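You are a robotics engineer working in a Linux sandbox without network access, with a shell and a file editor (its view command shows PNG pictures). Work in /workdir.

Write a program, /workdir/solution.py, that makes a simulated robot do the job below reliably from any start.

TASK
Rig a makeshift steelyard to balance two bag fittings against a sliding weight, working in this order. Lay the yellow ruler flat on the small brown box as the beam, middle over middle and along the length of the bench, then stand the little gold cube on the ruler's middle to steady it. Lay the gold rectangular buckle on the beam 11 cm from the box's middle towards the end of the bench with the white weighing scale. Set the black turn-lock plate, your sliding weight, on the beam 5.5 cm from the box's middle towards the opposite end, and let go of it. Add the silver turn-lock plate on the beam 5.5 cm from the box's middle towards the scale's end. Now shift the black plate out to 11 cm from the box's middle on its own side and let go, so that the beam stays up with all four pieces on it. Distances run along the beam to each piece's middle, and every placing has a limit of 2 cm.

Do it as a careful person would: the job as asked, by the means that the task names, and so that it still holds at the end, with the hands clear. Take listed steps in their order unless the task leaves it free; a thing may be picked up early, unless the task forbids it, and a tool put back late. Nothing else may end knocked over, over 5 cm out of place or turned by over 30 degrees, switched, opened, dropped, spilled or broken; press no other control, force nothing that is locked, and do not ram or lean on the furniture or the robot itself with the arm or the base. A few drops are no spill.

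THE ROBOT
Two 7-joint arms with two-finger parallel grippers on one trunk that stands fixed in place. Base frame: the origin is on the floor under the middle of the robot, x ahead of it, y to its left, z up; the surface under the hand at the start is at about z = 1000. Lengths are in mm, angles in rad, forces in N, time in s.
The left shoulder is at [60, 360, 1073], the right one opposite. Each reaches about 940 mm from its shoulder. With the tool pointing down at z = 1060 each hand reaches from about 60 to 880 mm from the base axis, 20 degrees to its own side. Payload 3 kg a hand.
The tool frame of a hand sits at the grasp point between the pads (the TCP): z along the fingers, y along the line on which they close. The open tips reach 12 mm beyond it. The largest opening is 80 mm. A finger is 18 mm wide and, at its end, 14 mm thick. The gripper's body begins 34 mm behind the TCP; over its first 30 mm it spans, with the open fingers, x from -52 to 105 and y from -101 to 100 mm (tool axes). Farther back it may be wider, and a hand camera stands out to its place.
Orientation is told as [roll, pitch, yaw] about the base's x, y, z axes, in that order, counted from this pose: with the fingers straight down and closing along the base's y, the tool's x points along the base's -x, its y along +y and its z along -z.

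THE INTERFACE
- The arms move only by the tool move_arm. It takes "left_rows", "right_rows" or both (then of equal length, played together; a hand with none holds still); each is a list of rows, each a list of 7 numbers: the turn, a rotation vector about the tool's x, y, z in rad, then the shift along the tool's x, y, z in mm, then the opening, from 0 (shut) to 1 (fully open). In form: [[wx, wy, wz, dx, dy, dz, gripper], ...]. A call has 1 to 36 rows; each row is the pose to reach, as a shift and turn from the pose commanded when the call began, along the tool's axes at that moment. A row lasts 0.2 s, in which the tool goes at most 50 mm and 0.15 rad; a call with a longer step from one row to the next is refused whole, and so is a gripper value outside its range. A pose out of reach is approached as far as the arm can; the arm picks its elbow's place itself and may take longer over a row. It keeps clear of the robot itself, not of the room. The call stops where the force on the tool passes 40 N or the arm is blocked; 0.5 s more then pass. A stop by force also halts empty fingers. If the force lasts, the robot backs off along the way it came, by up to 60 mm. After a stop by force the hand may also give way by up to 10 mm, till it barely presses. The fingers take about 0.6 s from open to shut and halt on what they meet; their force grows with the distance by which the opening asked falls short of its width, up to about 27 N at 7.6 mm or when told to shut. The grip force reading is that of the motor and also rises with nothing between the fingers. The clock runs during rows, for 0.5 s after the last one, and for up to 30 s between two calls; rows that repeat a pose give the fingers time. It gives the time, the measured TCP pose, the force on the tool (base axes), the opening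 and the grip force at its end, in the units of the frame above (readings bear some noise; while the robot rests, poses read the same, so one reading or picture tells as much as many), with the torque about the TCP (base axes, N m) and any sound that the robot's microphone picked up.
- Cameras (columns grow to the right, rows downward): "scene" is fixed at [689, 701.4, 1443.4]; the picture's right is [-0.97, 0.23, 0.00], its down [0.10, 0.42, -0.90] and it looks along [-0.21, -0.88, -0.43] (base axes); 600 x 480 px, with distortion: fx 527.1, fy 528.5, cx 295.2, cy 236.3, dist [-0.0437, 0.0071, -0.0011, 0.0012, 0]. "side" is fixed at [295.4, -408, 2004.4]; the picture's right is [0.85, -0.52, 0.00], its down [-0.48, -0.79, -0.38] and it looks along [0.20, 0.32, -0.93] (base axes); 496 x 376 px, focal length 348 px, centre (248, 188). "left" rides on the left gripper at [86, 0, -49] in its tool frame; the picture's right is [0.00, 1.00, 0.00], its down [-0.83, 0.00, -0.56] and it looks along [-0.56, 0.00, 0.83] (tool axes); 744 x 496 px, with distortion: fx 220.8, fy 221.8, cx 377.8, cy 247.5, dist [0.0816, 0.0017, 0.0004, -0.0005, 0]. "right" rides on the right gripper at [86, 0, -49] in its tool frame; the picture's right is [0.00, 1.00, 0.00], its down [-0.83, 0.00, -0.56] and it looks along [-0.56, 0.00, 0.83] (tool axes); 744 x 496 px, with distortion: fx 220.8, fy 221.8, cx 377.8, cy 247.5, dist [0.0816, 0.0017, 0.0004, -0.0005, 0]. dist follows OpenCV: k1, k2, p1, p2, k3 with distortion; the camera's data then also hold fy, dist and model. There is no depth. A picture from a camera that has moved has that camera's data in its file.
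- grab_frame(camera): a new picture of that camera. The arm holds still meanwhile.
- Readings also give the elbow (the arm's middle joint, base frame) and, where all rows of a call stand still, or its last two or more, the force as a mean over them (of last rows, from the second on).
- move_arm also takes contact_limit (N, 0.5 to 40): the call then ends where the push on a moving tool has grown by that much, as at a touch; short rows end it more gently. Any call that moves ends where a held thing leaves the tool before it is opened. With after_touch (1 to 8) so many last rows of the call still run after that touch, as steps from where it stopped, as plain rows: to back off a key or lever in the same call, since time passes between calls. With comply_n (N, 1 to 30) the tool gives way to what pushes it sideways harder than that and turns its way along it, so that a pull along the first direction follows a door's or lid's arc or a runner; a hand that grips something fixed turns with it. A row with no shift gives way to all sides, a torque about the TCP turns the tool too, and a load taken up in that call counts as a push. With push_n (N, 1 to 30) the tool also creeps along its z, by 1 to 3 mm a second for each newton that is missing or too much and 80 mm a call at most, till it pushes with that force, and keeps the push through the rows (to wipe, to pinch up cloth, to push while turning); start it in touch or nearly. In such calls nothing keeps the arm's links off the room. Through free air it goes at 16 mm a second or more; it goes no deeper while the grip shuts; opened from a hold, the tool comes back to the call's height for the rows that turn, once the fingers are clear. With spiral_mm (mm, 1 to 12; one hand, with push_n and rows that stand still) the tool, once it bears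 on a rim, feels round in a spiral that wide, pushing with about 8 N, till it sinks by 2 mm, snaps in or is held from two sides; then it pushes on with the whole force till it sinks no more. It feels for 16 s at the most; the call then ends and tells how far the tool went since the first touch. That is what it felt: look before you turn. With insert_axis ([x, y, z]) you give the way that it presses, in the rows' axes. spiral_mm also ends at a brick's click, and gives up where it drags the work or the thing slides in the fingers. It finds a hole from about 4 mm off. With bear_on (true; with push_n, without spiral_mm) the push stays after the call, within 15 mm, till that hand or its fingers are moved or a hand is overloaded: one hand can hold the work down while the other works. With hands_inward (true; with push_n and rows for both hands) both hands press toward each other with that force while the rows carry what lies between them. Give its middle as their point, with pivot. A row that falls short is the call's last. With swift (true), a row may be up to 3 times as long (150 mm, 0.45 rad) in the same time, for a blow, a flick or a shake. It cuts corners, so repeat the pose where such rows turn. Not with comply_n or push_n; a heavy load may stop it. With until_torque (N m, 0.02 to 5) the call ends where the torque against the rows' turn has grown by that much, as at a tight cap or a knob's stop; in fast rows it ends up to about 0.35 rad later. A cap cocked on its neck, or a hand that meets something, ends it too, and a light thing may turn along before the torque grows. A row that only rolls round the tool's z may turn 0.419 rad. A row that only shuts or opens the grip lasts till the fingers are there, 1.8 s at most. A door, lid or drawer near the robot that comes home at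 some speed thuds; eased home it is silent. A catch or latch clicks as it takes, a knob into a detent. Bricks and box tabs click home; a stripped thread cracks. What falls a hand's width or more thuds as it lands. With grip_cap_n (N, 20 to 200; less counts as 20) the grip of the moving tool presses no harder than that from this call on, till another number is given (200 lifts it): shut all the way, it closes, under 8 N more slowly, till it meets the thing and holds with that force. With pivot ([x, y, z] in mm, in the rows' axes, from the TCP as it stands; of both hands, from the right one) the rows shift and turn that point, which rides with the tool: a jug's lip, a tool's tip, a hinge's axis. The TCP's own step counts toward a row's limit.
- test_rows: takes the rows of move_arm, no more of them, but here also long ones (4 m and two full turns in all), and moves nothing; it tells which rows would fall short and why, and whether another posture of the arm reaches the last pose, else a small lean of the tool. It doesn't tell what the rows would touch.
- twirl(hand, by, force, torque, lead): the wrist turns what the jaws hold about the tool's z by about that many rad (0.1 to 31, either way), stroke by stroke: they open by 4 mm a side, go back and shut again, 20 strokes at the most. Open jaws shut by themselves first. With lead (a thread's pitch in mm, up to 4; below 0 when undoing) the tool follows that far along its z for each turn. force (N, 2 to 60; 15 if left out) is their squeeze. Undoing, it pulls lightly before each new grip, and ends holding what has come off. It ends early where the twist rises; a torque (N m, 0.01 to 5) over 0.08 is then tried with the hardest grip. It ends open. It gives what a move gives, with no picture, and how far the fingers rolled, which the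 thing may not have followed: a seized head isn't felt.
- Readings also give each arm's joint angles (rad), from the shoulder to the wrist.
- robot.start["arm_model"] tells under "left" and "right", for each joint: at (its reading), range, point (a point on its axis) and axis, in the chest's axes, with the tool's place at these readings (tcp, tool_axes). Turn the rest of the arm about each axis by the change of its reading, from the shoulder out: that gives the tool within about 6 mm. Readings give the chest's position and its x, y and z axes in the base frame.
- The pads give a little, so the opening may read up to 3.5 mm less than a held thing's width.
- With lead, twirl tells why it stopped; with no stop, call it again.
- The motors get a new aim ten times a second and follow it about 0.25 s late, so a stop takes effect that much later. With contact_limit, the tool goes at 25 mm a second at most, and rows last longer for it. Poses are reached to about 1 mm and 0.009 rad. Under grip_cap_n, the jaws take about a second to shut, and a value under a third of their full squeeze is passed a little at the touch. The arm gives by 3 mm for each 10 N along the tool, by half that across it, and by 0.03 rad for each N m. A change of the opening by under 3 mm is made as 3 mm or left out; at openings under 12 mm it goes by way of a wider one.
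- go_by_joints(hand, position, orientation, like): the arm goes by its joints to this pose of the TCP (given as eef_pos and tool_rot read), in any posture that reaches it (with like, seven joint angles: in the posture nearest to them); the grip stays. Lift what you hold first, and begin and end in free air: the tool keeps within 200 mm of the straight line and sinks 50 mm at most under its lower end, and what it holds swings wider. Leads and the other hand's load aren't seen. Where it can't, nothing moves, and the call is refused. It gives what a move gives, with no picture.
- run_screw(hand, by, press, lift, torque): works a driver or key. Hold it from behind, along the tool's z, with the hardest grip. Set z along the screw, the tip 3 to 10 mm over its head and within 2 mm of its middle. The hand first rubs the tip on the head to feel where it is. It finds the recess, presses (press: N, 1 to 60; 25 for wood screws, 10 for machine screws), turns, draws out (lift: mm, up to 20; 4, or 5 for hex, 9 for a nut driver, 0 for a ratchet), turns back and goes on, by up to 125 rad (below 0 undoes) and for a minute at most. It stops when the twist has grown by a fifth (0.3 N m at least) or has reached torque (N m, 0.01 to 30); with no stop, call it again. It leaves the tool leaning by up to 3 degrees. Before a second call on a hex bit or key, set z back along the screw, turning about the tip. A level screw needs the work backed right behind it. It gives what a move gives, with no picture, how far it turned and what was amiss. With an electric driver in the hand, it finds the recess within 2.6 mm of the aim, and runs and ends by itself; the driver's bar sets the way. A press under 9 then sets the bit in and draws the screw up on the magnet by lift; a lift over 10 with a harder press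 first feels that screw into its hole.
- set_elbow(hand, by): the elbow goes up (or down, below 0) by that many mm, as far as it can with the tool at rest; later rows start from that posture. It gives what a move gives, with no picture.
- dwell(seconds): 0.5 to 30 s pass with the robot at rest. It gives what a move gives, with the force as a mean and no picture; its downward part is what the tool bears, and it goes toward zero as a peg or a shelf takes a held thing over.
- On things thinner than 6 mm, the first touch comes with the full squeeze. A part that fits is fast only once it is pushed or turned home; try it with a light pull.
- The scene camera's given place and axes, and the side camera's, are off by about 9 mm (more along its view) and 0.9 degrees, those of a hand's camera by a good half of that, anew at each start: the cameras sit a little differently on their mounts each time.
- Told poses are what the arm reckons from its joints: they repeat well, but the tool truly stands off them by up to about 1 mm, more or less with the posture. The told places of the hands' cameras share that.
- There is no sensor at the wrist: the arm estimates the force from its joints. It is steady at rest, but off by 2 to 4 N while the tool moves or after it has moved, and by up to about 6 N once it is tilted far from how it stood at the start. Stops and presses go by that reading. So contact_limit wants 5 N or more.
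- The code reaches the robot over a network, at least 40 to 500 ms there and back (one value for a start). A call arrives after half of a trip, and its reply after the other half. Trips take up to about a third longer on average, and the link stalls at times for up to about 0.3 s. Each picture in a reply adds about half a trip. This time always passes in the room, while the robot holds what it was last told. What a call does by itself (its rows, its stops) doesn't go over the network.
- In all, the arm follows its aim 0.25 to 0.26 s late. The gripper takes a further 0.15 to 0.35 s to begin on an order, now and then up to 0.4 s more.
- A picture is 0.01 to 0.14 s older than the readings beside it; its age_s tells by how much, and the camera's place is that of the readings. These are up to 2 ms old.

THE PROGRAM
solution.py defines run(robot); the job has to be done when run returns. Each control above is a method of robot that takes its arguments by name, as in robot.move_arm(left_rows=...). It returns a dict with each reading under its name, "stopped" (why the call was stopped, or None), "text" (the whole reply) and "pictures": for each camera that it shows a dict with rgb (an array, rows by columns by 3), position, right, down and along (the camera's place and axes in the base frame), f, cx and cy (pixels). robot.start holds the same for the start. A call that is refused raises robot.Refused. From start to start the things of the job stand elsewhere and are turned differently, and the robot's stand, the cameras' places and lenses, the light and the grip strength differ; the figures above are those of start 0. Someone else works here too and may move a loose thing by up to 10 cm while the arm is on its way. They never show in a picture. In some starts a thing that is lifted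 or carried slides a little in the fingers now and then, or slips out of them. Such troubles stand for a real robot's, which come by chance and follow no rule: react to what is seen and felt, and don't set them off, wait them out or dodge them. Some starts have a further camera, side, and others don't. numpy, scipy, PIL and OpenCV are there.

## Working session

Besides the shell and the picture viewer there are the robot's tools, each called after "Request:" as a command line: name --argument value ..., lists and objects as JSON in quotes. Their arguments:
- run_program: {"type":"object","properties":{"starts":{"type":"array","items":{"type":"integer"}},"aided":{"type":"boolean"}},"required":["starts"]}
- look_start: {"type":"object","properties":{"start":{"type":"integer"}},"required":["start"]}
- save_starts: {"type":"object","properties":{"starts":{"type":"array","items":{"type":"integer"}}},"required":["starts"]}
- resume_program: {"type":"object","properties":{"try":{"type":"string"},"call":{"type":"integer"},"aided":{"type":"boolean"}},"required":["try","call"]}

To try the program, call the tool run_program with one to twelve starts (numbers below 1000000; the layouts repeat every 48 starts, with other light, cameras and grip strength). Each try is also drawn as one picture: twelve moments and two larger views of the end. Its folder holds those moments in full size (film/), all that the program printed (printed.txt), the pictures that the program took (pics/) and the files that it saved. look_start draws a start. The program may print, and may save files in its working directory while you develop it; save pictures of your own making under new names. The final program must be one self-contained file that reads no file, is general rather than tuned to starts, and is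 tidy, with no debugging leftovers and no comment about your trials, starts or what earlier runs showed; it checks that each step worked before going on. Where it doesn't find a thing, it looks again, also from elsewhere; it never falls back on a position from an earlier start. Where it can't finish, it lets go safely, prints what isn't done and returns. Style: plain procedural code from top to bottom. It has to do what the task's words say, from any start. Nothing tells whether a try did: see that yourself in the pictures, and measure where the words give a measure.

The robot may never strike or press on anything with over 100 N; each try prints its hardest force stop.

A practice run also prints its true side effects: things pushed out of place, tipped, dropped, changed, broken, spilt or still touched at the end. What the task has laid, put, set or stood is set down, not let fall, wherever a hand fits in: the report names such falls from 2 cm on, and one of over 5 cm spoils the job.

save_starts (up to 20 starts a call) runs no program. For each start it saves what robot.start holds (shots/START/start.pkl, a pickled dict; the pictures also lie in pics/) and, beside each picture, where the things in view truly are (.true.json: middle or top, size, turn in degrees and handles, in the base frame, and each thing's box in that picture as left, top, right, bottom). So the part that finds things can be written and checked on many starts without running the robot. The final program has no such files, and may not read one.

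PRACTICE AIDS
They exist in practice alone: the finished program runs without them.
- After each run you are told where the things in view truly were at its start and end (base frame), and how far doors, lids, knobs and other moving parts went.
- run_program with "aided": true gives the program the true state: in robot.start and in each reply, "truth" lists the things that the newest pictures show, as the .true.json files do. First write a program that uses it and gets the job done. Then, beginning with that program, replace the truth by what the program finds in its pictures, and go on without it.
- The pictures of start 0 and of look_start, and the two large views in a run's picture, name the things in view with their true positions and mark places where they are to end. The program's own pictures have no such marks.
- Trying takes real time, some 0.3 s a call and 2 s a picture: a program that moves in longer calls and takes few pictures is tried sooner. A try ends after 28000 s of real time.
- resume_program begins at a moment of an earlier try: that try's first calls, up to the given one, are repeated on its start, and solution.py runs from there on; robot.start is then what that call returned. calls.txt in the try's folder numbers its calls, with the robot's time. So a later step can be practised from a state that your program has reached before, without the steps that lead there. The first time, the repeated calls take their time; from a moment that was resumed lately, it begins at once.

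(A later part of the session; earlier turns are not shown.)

```bash
cd /workdir && ls && cat build.sh && wc -l dev/p*.py && cat dev/p1_head.py dev/p2_vision.py
```

```text
build.sh
dev
dev_backup_016
dev_backup_019
pics
runs
shots
solution.py
start0
tools.py
v
#!/bin/sh
cd /workdir; cat dev/p1_head.py dev/p2_vision.py dev/p3_plan.py dev/p4_move.py dev/p5_job.py > dev/clean.py
if [ "$1" = clean ]; then cp dev/clean.py solution.py; else cat dev/clean.py $1 dev/p9_debug.py > solution.py; fi
python -c "import solution" && wc -l solution.py
  152 dev/p1_head.py
  302 dev/p2_vision.py
  237 dev/p3_plan.py
  146 dev/p4_move.py
  340 dev/p5_job.py
   22 dev/p8_test.py
   66 dev/p9_debug.py
   20 dev/pads.py
   37 dev/pads2.py
   20 dev/plantest.py
   23 dev/plantest2.py
 1365 total
"""Rig a steelyard: a ruler on a box, a cube on its middle, two fittings and a sliding weight.

Lengths are in mm and angles in rad, in the robot's base frame.
A thing's place is [x, y, z, yaw, pitch, roll] of the middle of its foot; yaw follows its long side.
A tool pose is [x, y, z, yaw, lean]; the lean is a turn about the line on which the fingers close.
"""
import contextlib
import itertools

import cv2
import numpy as np
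from scipy.spatial.transform import Rotation

QUARTER = np.pi / 2
HANDS = ("left", "right")
BENCH_TOP = 1000.0

# The job: each thing and its distance from the box's middle, positive towards the scale.
STEPS = (("ruler", 0), ("cube", 0), ("buckle", 110), ("black plate", -55),
         ("silver plate", 55), ("black plate", -110))
PLATES = ("black plate", "silver plate")
PIECES = ("cube", "buckle") + PLATES

# The things: length, width and height.
SIZE = {"box": (80, 70, 70), "ruler": (313, 34, 3), "cube": (22, 22, 22), "buckle": (45, 37, 5),
        "black plate": (42, 28, 17), "silver plate": (42, 28, 17)}

# Their shapes as blocks (lowest and highest corner), where one block is not enough.
PLATE_SHAPE = (((-20.4, -13.2, 0.3), (20.4, 13.2, 3.3)), ((-9.6, -1.9, 16), (9.6, 1.9, 16.5)))
SHAPE = {"black plate": PLATE_SHAPE, "silver plate": PLATE_SHAPE,
         "buckle": (((-17, 14.8, 1.5), (17, 17.8, 3.5)), ((-17, -17.8, 1.5), (17, -14.8, 3.5)),
                    ((18.9, -13, 1.5), (21.9, 13, 3.5)), ((-21.9, -13, 1.5), (-18.9, 13, 3.5)),
                    ((-17, -1, 3), (17, 1, 4.3)))}

# Their colours as bounds on yellowness, log(G G / R B), and redness, log(R / G); both are 0 for white.
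COLOURLESS = ((-0.23, -0.2), (0.12, 0.14))
TINT = {"bench": ((-0.13, 0.07), (0.05, 0.6)), "box": ((0.02, 0.0), (0.32, 0.45)),
        "ruler": ((0.12, -0.1), (9, 0.22)), "cube": ((0.22, 0.13), (9, 9)), "buckle": ((0.14, 0.09), (9, 9)),
        "black plate": COLOURLESS, "silver plate": COLOURLESS, "scale": ((-0.1, -0.1), (0.1, 0.05))}
LEAST_FIT = 0.36    # of a shape's edges to a picture's, for a thing to count as seen
LEAST_MARKING = 0.011    # for a face to count as printed or lettered
MAP_CORNER, MAP_STEP, MAP_SHAPE = (150, -1000), 4, (250, 500)

# Ways to hold each thing: the tool's yaw against its long side in degrees, the width between the
# pads (None for a grip askew, only good for a move on the bench), the finger tips' height over
# its foot, the largest lean in degrees, the offsets from its middle, and a cost.
PLATE_GRIPS = (((0,), 5.5, 7, 45, (0, -6, 6), 0), ((90,), 20, 7, 45, (0,), 15),
               ((-25, 25, -50, 50), None, 9, 45, (0,), 50))
GRIPS = {"ruler": (((0,), 33, 0, 15, (0, -20, 20, -40, 40, -60, 60, -80, 80, -100, 100), 0),),
         "cube": (((0, 90), 22, 4, 45, (0, -6, 6), 0), ((0, 90), 22, 13, 45, (0, -6, 6), 15),
                  ((22, 45, 68, 112, 135, 158), None, 12, 45, (0,), 50)),
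         "buckle": (((0,), 36, 0, 45, (0, -10, 10), 0), ((90,), 44, 0, 45, (0, -8, 8), 3),
                    ((22, 45, 68, 112, 135, 158), None, 0, 40, (0,), 50)),
         "black plate": PLATE_GRIPS, "silver plate": PLATE_GRIPS}
ROLL = 1.22    # how far the cube is tipped to settle on its next face

# The hand without its fingers, as blocks in the tool's axes (lowest and highest corner).
HAND_BLOCKS = (((-24, -102, -70), (24, 102, -34)), ((-33, -102, -112), (33, 102, -70)),
               ((-53, -19, -92), (-24, 19, -46)), ((70, -18, -88), (106, 18, -47)),
               ((33, -8, -106), (70, 8, -72)), ((-48, -48, -240), (48, 48, -112)))
PADS = (((-8.7, 40.2, -6), (8.5, 49.5, 9.2)), ((-8.7, -49.5, -6), (8.5, -40.2, 9.2)))  # dark, when open
TIP, FINGER_HALF_WIDTH, FULL_OPENING = 12.0, 9.0, 80.0
SHOULDER = {"left": np.array([60.0, 360.0, 1073.0]), "right": np.array([60.0, -360.0, 1073.0])}
OUTWARD = {"left": 1, "right": -1}
ARM_LENGTH, WRIST_BACK, WRIST_OFFSET, ARM_RADIUS = 719.0, 207.0, 88.0, 62.0
LAST_JOINT, LEAST_SPARE = (-3.45, 1.90), 4.0

# Where the left hand waits, in which posture, and from where it looks over the bench; the right hand mirrors it.
PARKING, PLAIN_POSTURE = (400, 520, 1300, 0, 0), (0, -0.5, 0, 2.0, 0, 1.5, 0)
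LOOKOUTS = ((400, 400, 1260, 0, 0.15), (640, 370, 1250, 0, 0.1), (640, 100, 1230, 0, 0.1), (440, 100, 1230, 0, 0.1))

robot = None
places = {}    # where each thing was last seen
state = {}     # the latest readings, each hand's aim and camera, the bench's map, what is held or has fallen


class Stuck(Exception):
    """The job cannot be carried on."""


# ---------------------------------------------------------------- geometry

def heading(angle):
    return np.array([np.cos(angle), np.sin(angle), 0.0])


def nearest_angle(angle, to, period=2 * np.pi):
    return to + (angle - to + period / 2) % period - period / 2


def turn_z(angle):
    c, s = np.cos(angle), np.sin(angle)
    return np.array([[c, -s, 0], [s, c, 0], [0, 0, 1.0]])


def axes_of(place):
    return Rotation.from_euler("ZYX", place[..., 3:]).as_matrix()


def tool_axes(pose):
    c, s = np.cos(pose[4]), np.sin(pose[4])
    return turn_z(pose[3]) @ np.array([[-c, 0, -s], [0, 1, 0], [s, 0, -c]])


def shifted(pose, by):
    return np.r_[pose[:3] + by, pose[3:]]


def turned(place, quarters):
    return np.r_[place[:3], place[3] + quarters * QUARTER, place[4:]]


def backed_off(pose, by):
    return shifted(pose, -by * tool_axes(pose)[:, 2])


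def skin(blocks, spacing=7.0):
    """Points spread over the faces of some blocks."""
    points = []
    for low, high in blocks:
        ticks = [np.linspace(a, b, int(np.ceil((b - a) / spacing)) + 1) for a, b in zip(low, high)]
        grid = np.stack(np.meshgrid(*ticks), -1).reshape(-1, 3)
        points.append(grid[(np.isclose(grid, low) | np.isclose(grid, high)).any(1)])
    return np.vstack(points)


def finger_blocks(opening):
    gap = opening / 2
    return [((-x, min(s * gap, s * (gap + y)), z0), (x, max(s * gap, s * (gap + y)), z1))
            for s in (-1, 1) for x, y, z0, z1 in ((9, 14, -6, TIP), (11, 26, -34, -6))]


def block_of(name):
    length, width, height = SIZE[name]
    return (-length / 2, -width / 2, 0), (length / 2, width / 2, height)


def shape_of(name):
    return np.array(SHAPE.get(name, [block_of(name)]), float)


def distance_to(points, place, size):
    """Distance of each point from a block that stands at a place; below 0 inside it."""
    local = (points - place[:3]) @ axes_of(place) - [0, 0, size[2] / 2]
    beyond = np.abs(local) - np.array(size) / 2
    return np.linalg.norm(np.maximum(beyond, 0), axis=-1) + np.minimum(beyond.max(-1), 0)


HAND_SKIN = skin(HAND_BLOCKS)
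OPEN_HAND_SKIN = np.vstack([HAND_SKIN, skin(finger_blocks(FULL_OPENING))])


# ---------------------------------------------------------------- seeing

def view_of(picture, origin, axes):
    """A picture freed of its lens's distortion, with the place and axes of its camera."""
    lens = np.array([[picture["f"], 0, picture["cx"]], [0, picture.get("fy", picture["f"]), picture["cy"]], [0, 0, 1]])
    rows, columns = picture["rgb"].shape[:2]
    source = cv2.initUndistortRectifyMap(lens, np.array(picture.get("dist", [0.0] * 5)), None, lens,
                                         (columns, rows), cv2.CV_32FC2)[0]
    rgb = cv2.remap(picture["rgb"], source, None, cv2.INTER_CUBIC, borderMode=cv2.BORDER_REPLICATE)
    inside = cv2.inRange(source, (3, 3), (columns - 4, rows - 4)) > 0
    return {"rgb": rgb.astype(np.float32), "lens": lens, "origin": origin, "axes": axes,
            "depth": np.where(inside, 5000, 0).astype(np.float32), "edges": {}}


def at_points(view, image, points):
    """An image's values where some points show in a view, and the points' depths."""
    spots = (points - view["origin"]) @ view["axes"] @ view["lens"].T
    depth = np.maximum(spots[..., 2], 1)
    column, row = (np.clip(spots[..., i] / depth, 0, image.shape[1 - i] - 1).round().astype(int) for i in (0, 1))
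    return image[row, column], depth


def in_sight(view, points):
    nearest, depth = at_points(view, view["depth"], points)
    return nearest > depth - 2


def with_solids(view, solids):
    """The view, knowing how far it sees past some solids, each an origin, axes and blocks."""
    rows, columns = view["depth"].shape
    column, row = np.meshgrid(np.arange(0.5, columns, 2), np.arange(0.5, rows, 2))
    rays = np.tensordot(view["axes"] @ np.linalg.inv(view["lens"]), [column, row, np.ones_like(row)], 1)
    depth = np.full(row.shape, 5000, np.float32)
    for origin, axes, blocks in solids:
        eye, local = (view["origin"] - origin) @ axes, np.tensordot(axes.T, rays, 1).astype(np.float32) + 1e-9
        for low, high in blocks:
            one, other = (np.float32(corner - eye)[:, None, None] / local for corner in (low, high))
            enter, leave = np.minimum(one, other).max(0), np.maximum(one, other).min(0)
            depth = np.where((enter > 0) & (enter < leave), np.minimum(depth, enter), depth)
    depth = cv2.resize(depth, (columns, rows), interpolation=cv2.INTER_NEAREST)
    return dict(view, depth=np.minimum(view["depth"], depth))


def colours_of(view):
    """Each pixel's yellowness and redness."""
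    red, green, blue = np.log(cv2.GaussianBlur(view["rgb"], (0, 0), 1) + 8).transpose(2, 0, 1)
    return np.dstack([2 * green - red - blue, red - green])


def cast_of(view):
    """A camera's colour cast, going by the hand's own white fingers."""
    grey, fingers = view["rgb"].mean(2), (view["depth"] > 0) & (view["depth"] < 100)
    return np.median(colours_of(view)[fingers & (grey >= np.percentile(grey[fingers], 70))], 0)


def tinted(view, name):
    """The pixels that may show a thing. Gold may also glare."""
    glaring = (view["rgb"][..., 0] > 240) & (name in ("cube", "buckle"))
    return np.uint8((cv2.inRange(view["colours"], *TINT[name]) > 0) | glaring)


def edge_field(view, blur):
    """Each pixel's edge as a vector of twice its angle, about 1 long on the ridge of a clear edge."""
    if blur not in view["edges"]:
        smooth = cv2.GaussianBlur(view["rgb"], (0, 0), blur)
        dx, dy = (cv2.Sobel(smooth, -1, *order, scale=blur / 8) for order in ((1, 0), (0, 1)))
        xx, yy, xy = (cv2.transform(a * b, np.ones((1, 3))) for a, b in ((dx, dx), (dy, dy), (dx, dy)))
        reach = 2 * int(blur + 1) + 1
        ridge = cv2.dilate(xx + yy, np.ones((reach, reach), np.uint8)) + 20
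        view["edges"][blur] = np.dstack([(yy - xx) / ridge, -2 * xy / ridge])
    return view["edges"][blur]


def edge_model(blocks, count):
    """Points along the edges of some blocks, and for each edge its direction, the normals of the two
    faces that meet there, its weight, and whether it also shows as a crease between those faces."""
    edges = []
    for (low, high), axis, *sides in itertools.product(np.array(blocks, float), range(3), (-1, 1), (-1, 1)):
        size = high - low
        along, one, other = np.roll(np.eye(3), -axis, 0) * np.c_[[1, *sides]]
        parts = (np.arange(count)[:, None] + 0.5) / count - 0.5
        if size[axis] > 7:
            edges.append((low + size * (0.5 + parts * along + (one + other) / 2), along, one, other,
                          min(size[axis], 60), size.min() > 20))
    return [np.array(column, np.float32) for column in zip(*edges)]


def edge_match(view, model, trials, blur):
    """How well a model's edges lie on the picture's at each trial place, and the share of them in sight."""
    points, ways, one, other, weights, creases = model
    turns = axes_of(trials)
    eye = np.einsum("nij,ni->nj", turns, view["origin"] - trials[:, :3]).astype(np.float32)
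    first, second = (eye @ normals.T > (points[:, 0] * normals).sum(1) for normals in (one, other))
    weights = weights * ((first ^ second) | (first & second & (creases > 0)))
    lens = (view["lens"] @ view["axes"].T @ turns).astype(np.float32)
    spot = lens @ points.reshape(-1, 3).T - lens @ eye[:, :, None]
    depth = np.maximum(spot[:, 2], 3)
    u, v = spot[:, 0] / depth, spot[:, 1] / depth
    seen = (cv2.remap(view["depth"], u, v, cv2.INTER_NEAREST) > depth - 2).reshape(-1, *points.shape[:2])
    field = cv2.remap(edge_field(view, blur), u, v, cv2.INTER_LINEAR).reshape(*seen.shape, 2)
    field = (seen[:, :, None].astype(np.float32) @ field)[:, :, 0]
    way, middle = lens @ ways.T, slice(points.shape[1] // 2, None, points.shape[1])
    du, dv = (way[:, i] * spot[:, 2, middle] - spot[:, i, middle] * way[:, 2] for i in (0, 1))
    agreement = (field[..., 0] * (du * du - dv * dv) + field[..., 1] * 2 * du * dv) / (du * du + dv * dv + 1e-6)
    share = seen.mean(2)
    support = np.sqrt(np.maximum(agreement, 0) / points.shape[1] * share)
    share = (weights * share).sum(1) / weights.sum(1)
    return ((weights * support).sum(1) / weights.sum(1) / (0.7 * share + 0.3)) ** 2, share


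NUDGES = np.vstack([np.zeros(6), np.random.RandomState(0).uniform(-1, 1, (100, 6)),
                    np.kron(np.linspace(-2.5, 2.5, 12)[:, None], np.eye(6))])


def refine(view, model, place, spread, blurs):
    """Nudge a place, by less and less, till the model fits best. Gives the place, fit and share in sight."""
    for blur in blurs:
        nudges = NUDGES * spread
        trials = place + np.c_[nudges[:, :3] @ turn_z(place[3]).T, nudges[:, 3:]]
        fit, seen = edge_match(view, model, trials, blur)
        best = np.argmax(fit)
        place, spread = trials[best], np.multiply(spread, 0.65)
    return place, fit[best], seen[best]


def calibrate(picture, tool_origin, tool_turn):
    """Where a hand's camera truly sits in the tool's frame, going by the open pads, and how well they fit."""
    origin = (picture["position"] - tool_origin) @ tool_turn
    axes = tool_turn.T @ np.array([picture[key] for key in ("right", "down", "along")]).T
    view, model = view_of(dict(picture, rgb=np.minimum(picture["rgb"], 100)), origin, axes), edge_model(PADS, 12)
    rough = refine(view, model, np.zeros(6), [12, 12, 12, 0, 0, 0], (6, 6, 3, 3))[0]
    pads, fit, _ = refine(view, model, rough, [3, 3, 3, 0.02, 0, 0], (3, 2, 2, 1, 1, 1, 1))
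    return fit, (origin - pads[:3]) @ axes_of(pads), axes_of(pads).T @ axes


def rests_of(name, fallen):
    """How a thing may lie, as its height over the bench and its pitch."""
    top = SIZE["box"][2]
    if name == "box":
        return [(0, 0)]
    if name == "ruler":
        slopes = np.radians([3, 6, 10, 14, 18, 23, 28] if fallen else [])
        return [(0, 0), (top, 0)] + [(SIZE[name][0] / 2 * np.sin(slope), slope) for slope in slopes]
    return [(0, 0), (top, 0), (top + SIZE["ruler"][2], 0)]


def is_borne(name, points):
    """Whether there is a known surface under each of some points."""
    borne = on_map("top", points) & (points[:, 2] < BENCH_TOP + 30)
    for other in {"box", "ruler"} & places.keys() - {name}:
        above = points[:, 2] - places[other][2] - SIZE[other][2]
        borne |= (distance_to(points, places[other], SIZE[other]) < 6) & (np.abs(above) < 2)
    if name in PIECES and "ruler" in places:
        borne &= distance_to(points + [0, 0, 1.5], places["ruler"], SIZE["ruler"]) > 0
    return borne


def trial_places(view, name, near, radius, step, fallen):
    """The places around a point, in every turn, at which the picture has a thing's colour."""
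    length, width, height = SIZE[name]
    ticks = np.arange(-radius, radius + 1, step)
    around = np.stack(np.meshgrid(ticks, ticks, [0]), -1).squeeze()
    coloured = np.float32(tinted(view, name) * (view["depth"] > 0))
    patch, least = (int(width / step) | 1, 0.05) if name == "buckle" else (5, 0.1)    # the buckle is an open frame
    trials = []
    for level, pitch in rests_of(name, fallen):
        points = around + [near[0], near[1], BENCH_TOP + level]
        share = cv2.blur(at_points(view, coloured, points + [0, 0, height / 2])[0], (patch, patch))
        points = points[(share > least) & (np.linalg.norm(around, axis=2) <= radius)]
        points = points[on_map("top", points) if pitch else is_borne(name, points)]
        period = 2 * np.pi if pitch else QUARTER if length == width else np.pi
        for yaw in np.linspace(0, period, int(period * length / 2 / step) + 2)[1:]:
            trials.append(np.c_[points, np.tile([yaw, pitch, 0], (len(points), 1))])
    return np.vstack(trials)


def on_faces(view, image, name, place):
    """An image's values on those parts of a thing that nothing else hides."""
    points = skin(shape_of(name) + [[1, 1, 0], [-1, -1, 0]], SIZE[name][1] / 10) @ axes_of(place).T + place[:3]
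    return at_points(view, image, points[in_sight(view, points)])[0]


def past_others(view, name):
    return with_solids(view, [(place[:3], axes_of(place), shape_of(other) + [[-2, -2, 0], [2, 2, 0]])
                              for other, place in places.items() if other != name])


def sightings(view, name, near, radius, fallen=False):
    """Where a thing shows in a view, within a radius of a point, as (fit, place), the best first."""
    length, width, _ = SIZE[name]
    view = past_others(view, name)
    step = (2.5 if radius < 300 else 3.5) if name in PIECES else 5
    per_mm = view["lens"][0, 0] / min(np.linalg.norm(near[:3] - view["origin"]), 250)
    blur = float(np.clip(round(0.6 * step * per_mm), 1.3, 5))
    trials = trial_places(view, name, near, radius, step, fallen)
    rough, fine = edge_model(shape_of(name), 5), edge_model(shape_of(name), 16)
    fits = np.zeros(len(trials))
    for first in range(0, len(trials), 2000):
        fits[first:first + 2000] = edge_match(view, rough, trials[first:first + 2000], blur)[0]
    starts = [places[name]] if name in places else []
    while len(starts) < 14 and fits.max(initial=0) > 0.1:
        starts.append(trials[np.argmax(fits)])
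        fits[np.linalg.norm((trials[:, :3] - starts[-1][:3]) * [1, 1, 3], axis=1) < width / 3] = 0
    others = [place[:3] for other, place in places.items() if other != name and {name, other} <= set(PIECES)]
    found = []
    for start in starts:
        sloping = name == "ruler" and start[4] != 0
        spread = [max(step, length / 20), step, 5 * sloping, 3 * step / length, 0.04 * sloping, 0]
        place, fit, seen = refine(view, fine, start, spread, (blur, min(blur, 2)) * (1 + sloping) + (1.3, 0.8, 0.8, 0.8))
        fit -= 0.08 * sloping
        if fit > LEAST_FIT and seen > 0.55 and all(np.linalg.norm(place[:3] - point) > 18 for point in others):
            tint = on_faces(view, tinted(view, name), name, place)
            if tint.sum() > 0.15 * len(tint):
                found.append((fit, place))
    return best_first(found)


def best_first(entries):
    return sorted(entries, key=lambda entry: -entry[0])


def fit_in_place(view, name):
    """How well a thing fits a view where it was last seen, and the share of it in sight."""
    return refine(past_others(view, name), edge_model(shape_of(name), 16), places[name],
                  [2, 2, 0, 0.01, 0, 0], (3, 2, 1.3, 0.8))[1:]


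def marking(view, name):
    """How strongly thin dark strokes show on a thing's top; 0 where the view does not show it well."""
    (length, width, height), place = SIZE[name], places[name]
    ticks = [np.arange(-0.365 * size, 0.365 * size, 0.5) for size in (length, width)]
    points = np.stack(np.meshgrid(*ticks, [height]), -1).squeeze() @ axes_of(place).T + place[:3]
    eye = view["origin"] - points
    clear = in_sight(past_others(view, name), points) & (eye[..., 2] > 0.4 * np.linalg.norm(eye, axis=2))
    clear = cv2.erode(np.uint8(clear), np.ones((15, 15)))[4:-4, 4:-4] > 0
    shade = np.log(at_points(view, cv2.GaussianBlur(view["rgb"].sum(2), (0, 0), 0.7), points)[0] + 24)
    strokes = cv2.morphologyEx(cv2.GaussianBlur(shade, (0, 0), 0.8), cv2.MORPH_BLACKHAT, np.ones((7, 7)))
    return strokes[4:-4, 4:-4][clear].std() if clear.sum() > 300 else 0


def tell_plates_apart(views):
    """Swap the two plates' names if the one taken for black has the lighter shadows."""
    shades = []
    for name in PLATES:
        greys = [on_faces(past_others(view, name), view["rgb"].mean(2), name, places[name]) for view in views]
        shades.append(np.median([np.percentile(grey, 10) for grey in greys if len(grey) > 300] or [128]))
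    if shades[0] > shades[1]:
        places["black plate"], places["silver plate"] = places["silver plate"], places["black plate"]


def map_cells():
    x, y = np.meshgrid(np.arange(MAP_SHAPE[0]), np.arange(MAP_SHAPE[1]), indexing="ij")
    return np.dstack([MAP_CORNER + MAP_STEP * np.dstack([x, y]), np.full(MAP_SHAPE, BENCH_TOP)])


def on_map(kind, points):
    cells = np.clip((points[:, :2] - MAP_CORNER) / MAP_STEP, 0, np.subtract(MAP_SHAPE, 1)).round().astype(int)
    return state[kind][cells[:, 0], cells[:, 1]] > 0


def seen_in(views, name):
    """The cells of the map at which any of some views shows a colour."""
    cells = map_cells()
    return np.uint8(np.any([at_points(view, tinted(view, name), cells)[0] & in_sight(view, cells) for view in views], 0))


def map_bench(views):
    """Note where the bench's top is, where it is bare, and how its front edge runs."""
    count, labels = cv2.connectedComponents(cv2.morphologyEx(seen_in(views, "bench"), cv2.MORPH_OPEN, np.ones((5, 5))))
    if count < 2:
        raise Stuck("the bench was not found")
    bare = np.uint8(labels == 1 + np.argmax(np.bincount(labels.ravel())[1:]))
    state["bare"] = cv2.morphologyEx(bare, cv2.MORPH_CLOSE, np.ones((5, 5)))
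    top = cv2.fillConvexPoly(bare.copy(), cv2.convexHull(cv2.findNonZero(bare)), 1)
    state["top"] = cv2.dilate(top, np.ones((7, 7)))
    columns = np.flatnonzero(top.sum(0) > 0.5 * top.sum(0).max())
    edge = map_cells()[top.argmax(0)[columns], columns, :2]
    dx, dy, *state["front"] = cv2.fitLine(np.float32(edge), cv2.DIST_L1, 0, 0.01, 0.001).ravel()
    state["along"] = float(nearest_angle(np.arctan2(dy, dx), QUARTER, np.pi))


def map_ends(views):
    """Wall off what stands at the bench's two ends, and note at which of them the white scale is."""
    turn = turn_z(state["along"])
    front = np.r_[state["front"], BENCH_TOP]
    front += turn[:, 0] * ((places["box"][:3] - front) @ turn[:, 0])
    along, across, _ = ((map_cells() - front) @ turn).transpose(2, 0, 1)
    outlines = cv2.findContours(state["bare"], cv2.RETR_EXTERNAL, cv2.CHAIN_APPROX_SIMPLE)[0]
    taken = ((cv2.drawContours(state["bare"].copy(), outlines, -1, 1, cv2.FILLED) == 0)
             & np.any([in_sight(view, map_cells()) for view in views], 0)
             & (np.abs(along) > 220) & (-370 < across) & (across < -120))
    taken = cv2.morphologyEx(np.uint8(taken), cv2.MORPH_OPEN, cv2.getStructuringElement(cv2.MORPH_ELLIPSE, (17, 17))) > 0
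    white, whiteness = seen_in(views, "scale"), {}
    for side in (1, -1):
        distance = (side * along)[taken & (side * along > 0)].min(initial=1000)
        wall = np.r_[front + turn @ [side * (distance + 200), -250, 0], state["along"], 0, 0]
        state["ends"].append((wall, (400, 500, 195)))
        state["top"][side * along > distance] = 0
        whiteness[side] = white[taken & (side * along > 0) & (side * along < distance + 150)].sum()
    state["scale side"] = max(whiteness, key=whiteness.get)
```

```bash
cd /workdir && cat dev/p3_plan.py dev/p4_move.py
```

```text
# ---------------------------------------------------------------- planning

def bearing(hand, pose):
    x, y, _ = pose[:3] - SHOULDER[hand]
    return np.arctan2(y, x)


def wrist_of(hand, pose):
    """The wrist's middle when the arm reaches out straight to a pose, and the way it points."""
    along = tool_axes(pose)[:, 2]
    out = pose[:3] - WRIST_BACK * along - SHOULDER[hand]
    out = out - along * (out @ along)
    out /= np.linalg.norm(out)
    return pose[:3] - WRIST_BACK * along - WRIST_OFFSET * out, out


def spare_reach(hand, pose):
    return ARM_LENGTH - np.linalg.norm(wrist_of(hand, pose)[0] - SHOULDER[hand])


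def within_reach(hand, pose):
    """The pose, drawn in towards the shoulder if it is too far out."""
    for _ in range(3):
        pose = shifted(pose, -max(0, LEAST_SPARE - spare_reach(hand, pose)) * heading(bearing(hand, pose)))
    return pose


def within_wrist_range(hand, pose):
    """The pose with its yaw counted as the last joint can take it, or None."""
    x, y, _ = wrist_of(hand, pose)[1] @ tool_axes(pose)
    joint = nearest_angle(-OUTWARD[hand] * np.arctan2(y, -x), np.mean(LAST_JOINT))
    if not LAST_JOINT[0] < joint < LAST_JOINT[1]:
        return None
    return np.r_[pose[:3], nearest_angle(pose[3], bearing(hand, pose) + OUTWARD[hand] * joint), pose[4]]


def is_raised(place):
    return place[2] > BENCH_TOP + 30


def obstacles(scene, *left_out):
    return [(place, SIZE[name]) for name, place in scene.items() if name not in left_out] + state["ends"]


def clearance(hand, pose, fingers, blocks):
    """The least gap between the hand or forearm and the blocks or the bench."""
    axes = tool_axes(pose)
    body, fingers = HAND_SKIN @ axes.T + pose[:3], fingers @ axes.T + pose[:3]
    wrist = wrist_of(hand, pose)[0]
    forearm = wrist + np.linspace(0, 0.4, 8)[:, None] * (SHOULDER[hand] + [0, 0, 160] - wrist)
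    gaps = [body[:, 2].min() - BENCH_TOP]
    for place, size in blocks:
        top = place[2] + size[2]
        if forearm[:, 2].min() < top + ARM_RADIUS + 15:
            gaps.append(distance_to(forearm, place, size).min() - ARM_RADIUS)
        if distance_to(pose[:3], place, size) < 220:
            near = np.vstack([body[body[:, 2] < top + 15], fingers[fingers[:, 2] < top - 1]])
            gaps.append(distance_to(near, place, size).min(initial=np.inf))
    return min(gaps)


def grips_of(name):
    """Every way to hold a thing, the plainest first."""
    length, _, height = SIZE[name]
    grips = []
    for turns, width, lift, most_lean, offsets, cost in GRIPS[name]:
        opening = min((width or length + 12) + 18, FULL_OPENING)
        fingers = skin(finger_blocks(opening))
        for hand, turn, flip, lean, offset in itertools.product(
                HANDS, turns, (0, 180), range(-most_lean, most_lean + 1, 5), offsets):
            tilt, misses = np.radians(lean), state["misses"].count((name, hand, np.radians(turn + flip)))
            grips.append({"name": name, "hand": hand, "turn": np.radians(turn + flip), "lean": tilt,
                          "offset": offset, "width": width, "opening": opening, "fingers": fingers,
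                          "lift": lift, "depth": height - lift,
                          "height": lift + TIP * np.cos(tilt) + FINGER_HALF_WIDTH * abs(np.sin(tilt)),
                          "cost": cost + abs(lean) * (1 if lift else 3) + 120 * abs(offset) / length + 20 * misses})
    return sorted(grips, key=lambda grip: grip["cost"])


def pose_for(grip, place):
    point = place[:3] + axes_of(place) @ (grip["offset"] * heading(grip["turn"]) + [0, 0, grip["height"]])
    lean = grip["lean"] + place[4] * np.cos(grip["turn"])
    return within_wrist_range(grip["hand"], np.r_[point, place[3] + grip["turn"], lean])


def way_out(grip, pose):
    """The poses from a grip back along the fingers to where the hand waits and looks."""
    back = 36 if pose[2] > BENCH_TOP + 60 else 60
    return [pose] + [within_reach(grip["hand"], backed_off(pose, by)) for by in range(12, back + 1, 12)]


def way_up(grip, pose):
    """The same for a loaded hand. An upright one keeps its load low."""
    return way_out(grip, pose)[:3 if abs(pose[4]) < 0.1 else None]


def grip_cost(grip, place, blocks, least_gap=4):
    """What it costs to bring a grip to a place and away again; infinite where it can't be done."""
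    hand, pose = grip["hand"], pose_for(grip, place)
    if pose is None:
        return np.inf
    spare = min(spare_reach(hand, pose), spare_reach(hand, backed_off(pose, grip["depth"] + 4)))
    if spare < least_gap:
        return np.inf
    way = way_out(grip, pose)
    way += [within_reach(hand, shifted(way[-1], [0, 0, up]))
            for up in np.arange(15, BENCH_TOP + 110 - way[-1][2], 15)]
    gap = np.inf
    for step in way:
        gap = min(gap, clearance(hand, step, grip["fingers"], blocks))
        if gap < least_gap:
            return np.inf
    return (2 * max(0, 12 - gap) + 0.4 * max(0, 20 - spare) + 0.01 * (400 - OUTWARD[hand] * place[1])
            + 2 * abs(pose[3] - bearing(hand, pose)))


def goal_places(name, distance, scene):
    """The places, alike but for their turn, at which a thing is to end; each with a cost."""
    box, along = scene["box"], state["along"]
    if name == "ruler":
        return [(np.r_[box[:2], box[2] + SIZE["box"][2], along + flip, 0, 0], 0) for flip in (0, np.pi)]
    beam = scene["ruler"]
    direction = nearest_angle(beam[3], along, np.pi)
    point = beam[:3] + heading(direction) * (state["scale side"] * distance + (box[:3] - beam[:3]) @ heading(direction))
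    return [(np.r_[point[:2], beam[2] + SIZE["ruler"][2], direction + k * QUARTER, 0, 0], 8 * (k % 2))
            for k in range(4)]


def cheapest(options):
    return min(options, key=lambda option: option[0], default=(np.inf, None, None))


def best_carry(name, grips, goals, scene):
    """The cheapest way to carry a thing to one of its goals, as (cost, grip, goal)."""
    blocks = obstacles(scene, name)
    best = (np.inf, None, None)
    for grip in grips:
        cost = grip["cost"]
        if grip["width"] and cost < best[0]:
            cost += grip_cost(grip, scene[name], blocks)
            if cost < best[0]:
                best = cheapest([best] + [(cost + extra + grip_cost(grip, goal, blocks), grip, goal)
                                          for goal, extra in goals])
    return best


def good_grips(grips, targets, blocks):
    """Those grips that work at one of some places and cost little more than the best, with their cost."""
    found, least = [], np.inf
    for grip in grips:
        if grip["cost"] < least + 20:
            cost = grip["cost"] + min(extra + grip_cost(grip, place, blocks) for place, extra in targets)
            least = min(least, cost)
            found.append((cost, grip))
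    return sorted((entry for entry in found if entry[0] < least + 20), key=lambda entry: entry[0])


def cheapest_at(place, priced_grips, blocks):
    best = (np.inf, None, None)
    for cost, grip in priced_grips:
        if cost < best[0]:
            best = cheapest([best, (cost + grip_cost(grip, place, blocks), grip, place)])
    return best


def clear_spots(name):
    """Bare places on the bench, away from the beam and the other things, each with a cost."""
    beam, others = np.r_[places["box"][:3], state["along"], 0, 0], obstacles(places, name)
    outline = skin([block_of(name)], 15) @ turn_z(state["along"]).T
    spots = []
    for along, across in itertools.product(range(-390, 391, 30), range(-180, 181, 30)):
        spot = shifted(beam, turn_z(state["along"]) @ [along, across, 0])
        room = min(distance_to(outline + spot[:3], place, size).min() for place, size in others)
        beam_room = np.inf if name == "ruler" else distance_to(spot[:3], beam, SIZE["ruler"])
        if room > 22 and beam_room > 90 and on_map("bare", outline + spot[:3]).all():
            spots.append((0.02 * np.linalg.norm(spot[:2] - places[name][:2])
                          + 0.2 * max(0, 60 - room) + 0.05 * max(0, 160 - beam_room), spot))
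    return sorted(spots, key=lambda entry: entry[0])


def best_detour(name, grips, goals, later):
    """The cheapest carry to a clear spot from which one of some grips takes a thing on to a goal in a later scene."""
    now_blocks, later_blocks = obstacles(places, name), obstacles(later, name)
    first = good_grips(grips_of(name), [(places[name], 0)], now_blocks)
    second = good_grips([grip for grip in grips if grip["width"]], goals, later_blocks)
    best = (np.inf, None, None)
    for extra, spot in clear_spots(name) if first and second else ():
        if first[0][0] + second[0][0] + extra + 12 > best[0]:
            break
        for quarters in range(4) if name == "cube" else (0, 2):
            cost, grip, place = cheapest_at(turned(spot, quarters), first, now_blocks)
            if cost + second[0][0] + extra < best[0]:
                best = cheapest([best, (cost + cheapest_at(place, second, later_blocks)[0] + extra, grip, place)])
    return best


def carry_or_detour(name, grips, goals, later, in_the_way=False):
    """The next carry towards some goals, as (grip, goal, whether that is only a stop on the bench)."""
    cost, grip, goal = best_carry(name, grips, goals, later)
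    if cost > 35 or in_the_way:
        detour = best_detour(name, grips, goals, later)
        if detour[0] + 5 < cost or in_the_way:
            return detour[1], detour[2], True
    return grip, goal, False


def plan_carry(name, distance, beam_laid):
    """The next carry that takes a thing towards its place on the steelyard."""
    later, in_the_way = dict(places), False
    if name != "ruler" and not beam_laid:
        later["ruler"] = goal_places("ruler", 0, places)[0][0]
        # A ruler that fell lies over what it meets, so then it has to go first.
        on_ruler = "ruler" not in state["fallen"] and distance_to(places[name][:3], places["ruler"], SIZE["ruler"]) < 8
        in_the_way = on_ruler or is_raised(places[name])
    return carry_or_detour(name, grips_of(name), goal_places(name, distance, later), later, in_the_way)


def plan_roll():
    """The next carry towards tipping the cube so far that it settles with its front face up."""
    grips = [grip for grip in grips_of("cube") if abs(np.sin(grip["turn"])) < 0.1 and not grip["offset"]]
    tipped = np.array([0, 0, SIZE["cube"][0] / 2 * np.sin(ROLL), 0, -ROLL, 0])
    goals = [(turned(spot + tipped, quarters), extra)
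             for extra, spot in clear_spots("cube")[:30:3] for quarters in range(4)]
    return carry_or_detour("cube", grips, goals, places)


def plan_hand_over(giver):
    """The other hand's grip for taking the ruler over, and where it can then lay it."""
    takers = [(grip["cost"], grip) for grip in grips_of("ruler") if grip["hand"] != giver["hand"]
              and not grip["lean"] and abs(grip["offset"] - giver["offset"]) == 40]
    for goal in [goal_places("ruler", 0, places)[0][0]] + [spot for _, spot in clear_spots("ruler")]:
        _, taker, _ = cheapest_at(goal, takers, obstacles(places, "ruler"))
        if taker:
            return taker, goal
    return None


# ---------------------------------------------------------------- moving

def reading(hand, what):
    return np.array(state["reply"][f"{hand}_{what}"], float)


def measured_pose(hand):
    point, (x, y, z) = reading(hand, "eef_pos"), measured_axes(hand).T
    rough_yaw = bearing(hand, point) + OUTWARD[hand] * reading(hand, "joint angles")[6]
    return np.r_[point, nearest_angle(np.arctan2(-y[0], y[1]), rough_yaw), np.arctan2(x[2], -z[2])]


def measured_axes(hand):
    return Rotation.from_euler("xyz", reading(hand, "tool_rot")).as_matrix() @ np.diag([-1.0, 1, -1])


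def move_through(hand, poses, **options):
    """One call of the arm, a row for each pose. Tells whether it ran to its end."""
    aim, axes = state["aim"][hand], state["axes"][hand]
    rows = [[*Rotation.from_matrix(axes.T @ tool_axes(pose)).as_rotvec(), *((pose[:3] - aim[:3]) @ axes),
             state["opening"][hand] / FULL_OPENING] for pose in poses]
    state["reply"] = robot.move_arm(**{f"{hand}_rows": np.array(rows).tolist()}, **options)
    state["aim"][hand], state["axes"][hand] = poses[-1], tool_axes(poses[-1])
    return not state["reply"]["stopped"]


def is_at_aim(hand, within):
    miss = measured_pose(hand) - state["aim"][hand]
    return np.linalg.norm(miss[:3]) < within and np.abs(miss[3:]).max() < within / 100


def reset_aim(hand):
    """Count the next rows from where the tool is measured to be."""
    state["aim"][hand], state["axes"][hand] = measured_pose(hand), measured_axes(hand)


def has_drifted(hand):
    """Whether a tool that is off its aim is neither pushed aside nor at the end of its reach."""
    still = [[0] * 6 + [state["opening"][hand] / FULL_OPENING]]
    return (np.linalg.norm(reading(hand, "force")) < 8
            and "every row is in reach" in robot.test_rows(**{f"{hand}_rows": still})["text"])


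def follow(hand, way, step, **options):
    """Take the tool through some poses, so many mm a row. Tells whether it came to the last."""
    poses = [state["aim"][hand]]
    for end in way:
        start = poses[-1]
        count = max(1, np.linalg.norm(end[:3] - start[:3]) / step, np.abs(end[3:] - start[3:]).sum() / 0.12)
        poses += list(np.linspace(start, end, int(np.ceil(count)) + 1)[1:])
    for first in range(1, len(poses), 30):
        part = poses[first:first + 30]
        going = move_through(hand, part, **options)
        for has_settled in (False, True):
            if going and not is_at_aim(hand, 2):
                if has_settled and is_at_aim(hand, 30) and has_drifted(hand):
                    reset_aim(hand)
                going = move_through(hand, part[-1:] * 3, **options)
        if not going or not is_at_aim(hand, 4):
            if not going or not is_at_aim(hand, 30):
                reset_aim(hand)
            return False
    return True


def set_fingers(hand, opening):
    state["opening"][hand] = opening
    follow(hand, [state["aim"][hand]] * 2, 1)


def feel_along(hand, way, step):
    """Follow a way gently, and give up where the tool twice meets something at one spot."""
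    for _ in range(4):
        before = state["aim"][hand]
        ahead = np.argmin([np.linalg.norm(pose[:3] - before[:3]) for pose in way])
        if follow(hand, way[min(ahead + 1, len(way) - 1):], step, contact_limit=6):
            return True
        if np.linalg.norm(state["aim"][hand][:3] - before[:3]) < 1.5 or has_slipped():
            break
    return False


def has_slipped():
    return "left the tool" in (state["reply"]["stopped"] or "")


def safe_height(pose, held=None):
    """The height at which the hand, and what it holds, passes over the bench and all on it."""
    points = np.vstack([OPEN_HAND_SKIN, held["skin"]] if held else [OPEN_HAND_SKIN]) @ tool_axes(pose).T
    height = BENCH_TOP + (30 if held else 100) - points[:, 2].min()
    for place, size in obstacles(places, held and held["name"]):
        top = place[2] + size[2] + size[0] / 2 * abs(np.sin(place[4]))
        level = (points + pose[:3]) * [1, 1, 0] + [0, 0, place[2]]
        over = points[distance_to(level, place * [1, 1, 1, 1, 0, 0], size) < 15, 2]
        height = max(height, top + 10 - over.min(initial=np.inf))
    return height


def travel(hand, goal, held=None, via=None):
    """Go to a pose over everything in the way; low with a load, well up without one."""
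    start = state["aim"][hand]
    corners = np.array([start, goal] if via is None else [start, np.r_[via[:2], goal[2:]], goal])
    legs = np.maximum(np.linalg.norm(np.diff(corners[:, :2], axis=0), axis=1) / 24,
                      np.abs(np.diff(corners[:, 3:], axis=0)).sum(1) / 0.11)
    if legs.sum() < 0.5:
        return follow(hand, [goal], 20)
    way = np.vstack([start] + [np.linspace(a, b, int(leg) + 2)[1:] for a, b, leg in zip(corners, corners[1:], legs)])
    if held:
        way[:, 2] = min(start[2], goal[2])
    needed = np.array([max(safe_height(pose, held), safe_height(within_reach(hand, shifted(pose, [0, 0, 60])), held))
                       for pose in way])
    apart = np.abs(np.subtract.outer(np.arange(len(way)), np.arange(len(way))))
    way[:, 2] = np.maximum(way[:, 2], (needed - 20 * np.maximum(apart - 1, 0)).max(1))
    return follow(hand, [within_reach(hand, pose) for pose in way] + [goal], 32 if held else 45)


def mirrored(hand, pose):
    return np.multiply(pose, [1, OUTWARD[hand], 1, 1, 1])


def unwind(hand):
    """Lift an empty hand and park it by its joints, which frees an arm that has come to their ends."""
    aim, parking = state["aim"][hand], mirrored(hand, PARKING)
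    follow(hand, [within_reach(hand, np.r_[aim[:2], parking[2], aim[3:]])], 30)
    with contextlib.suppress(robot.Refused):
        state["reply"] = robot.go_by_joints(hand=hand, position=parking[:3].tolist(), orientation=[0, 0, 0],
                                            like=list(PLAIN_POSTURE))
        reset_aim(hand)


def park(hand):
    state["opening"][hand], parking = FULL_OPENING, mirrored(hand, PARKING)
    if np.abs(state["aim"][hand] - parking).max() > 5 and not travel(hand, parking):
        unwind(hand)


def bring(hand, pose, opening=FULL_OPENING):
    """Take an empty hand to a pose, with the other one out of the way. Tells whether it came there."""
    park(HANDS[hand == "left"])
    state["opening"][hand], state["hand"] = opening, hand
    if travel(hand, pose):
        return True
    unwind(hand)
    return travel(hand, pose)
```

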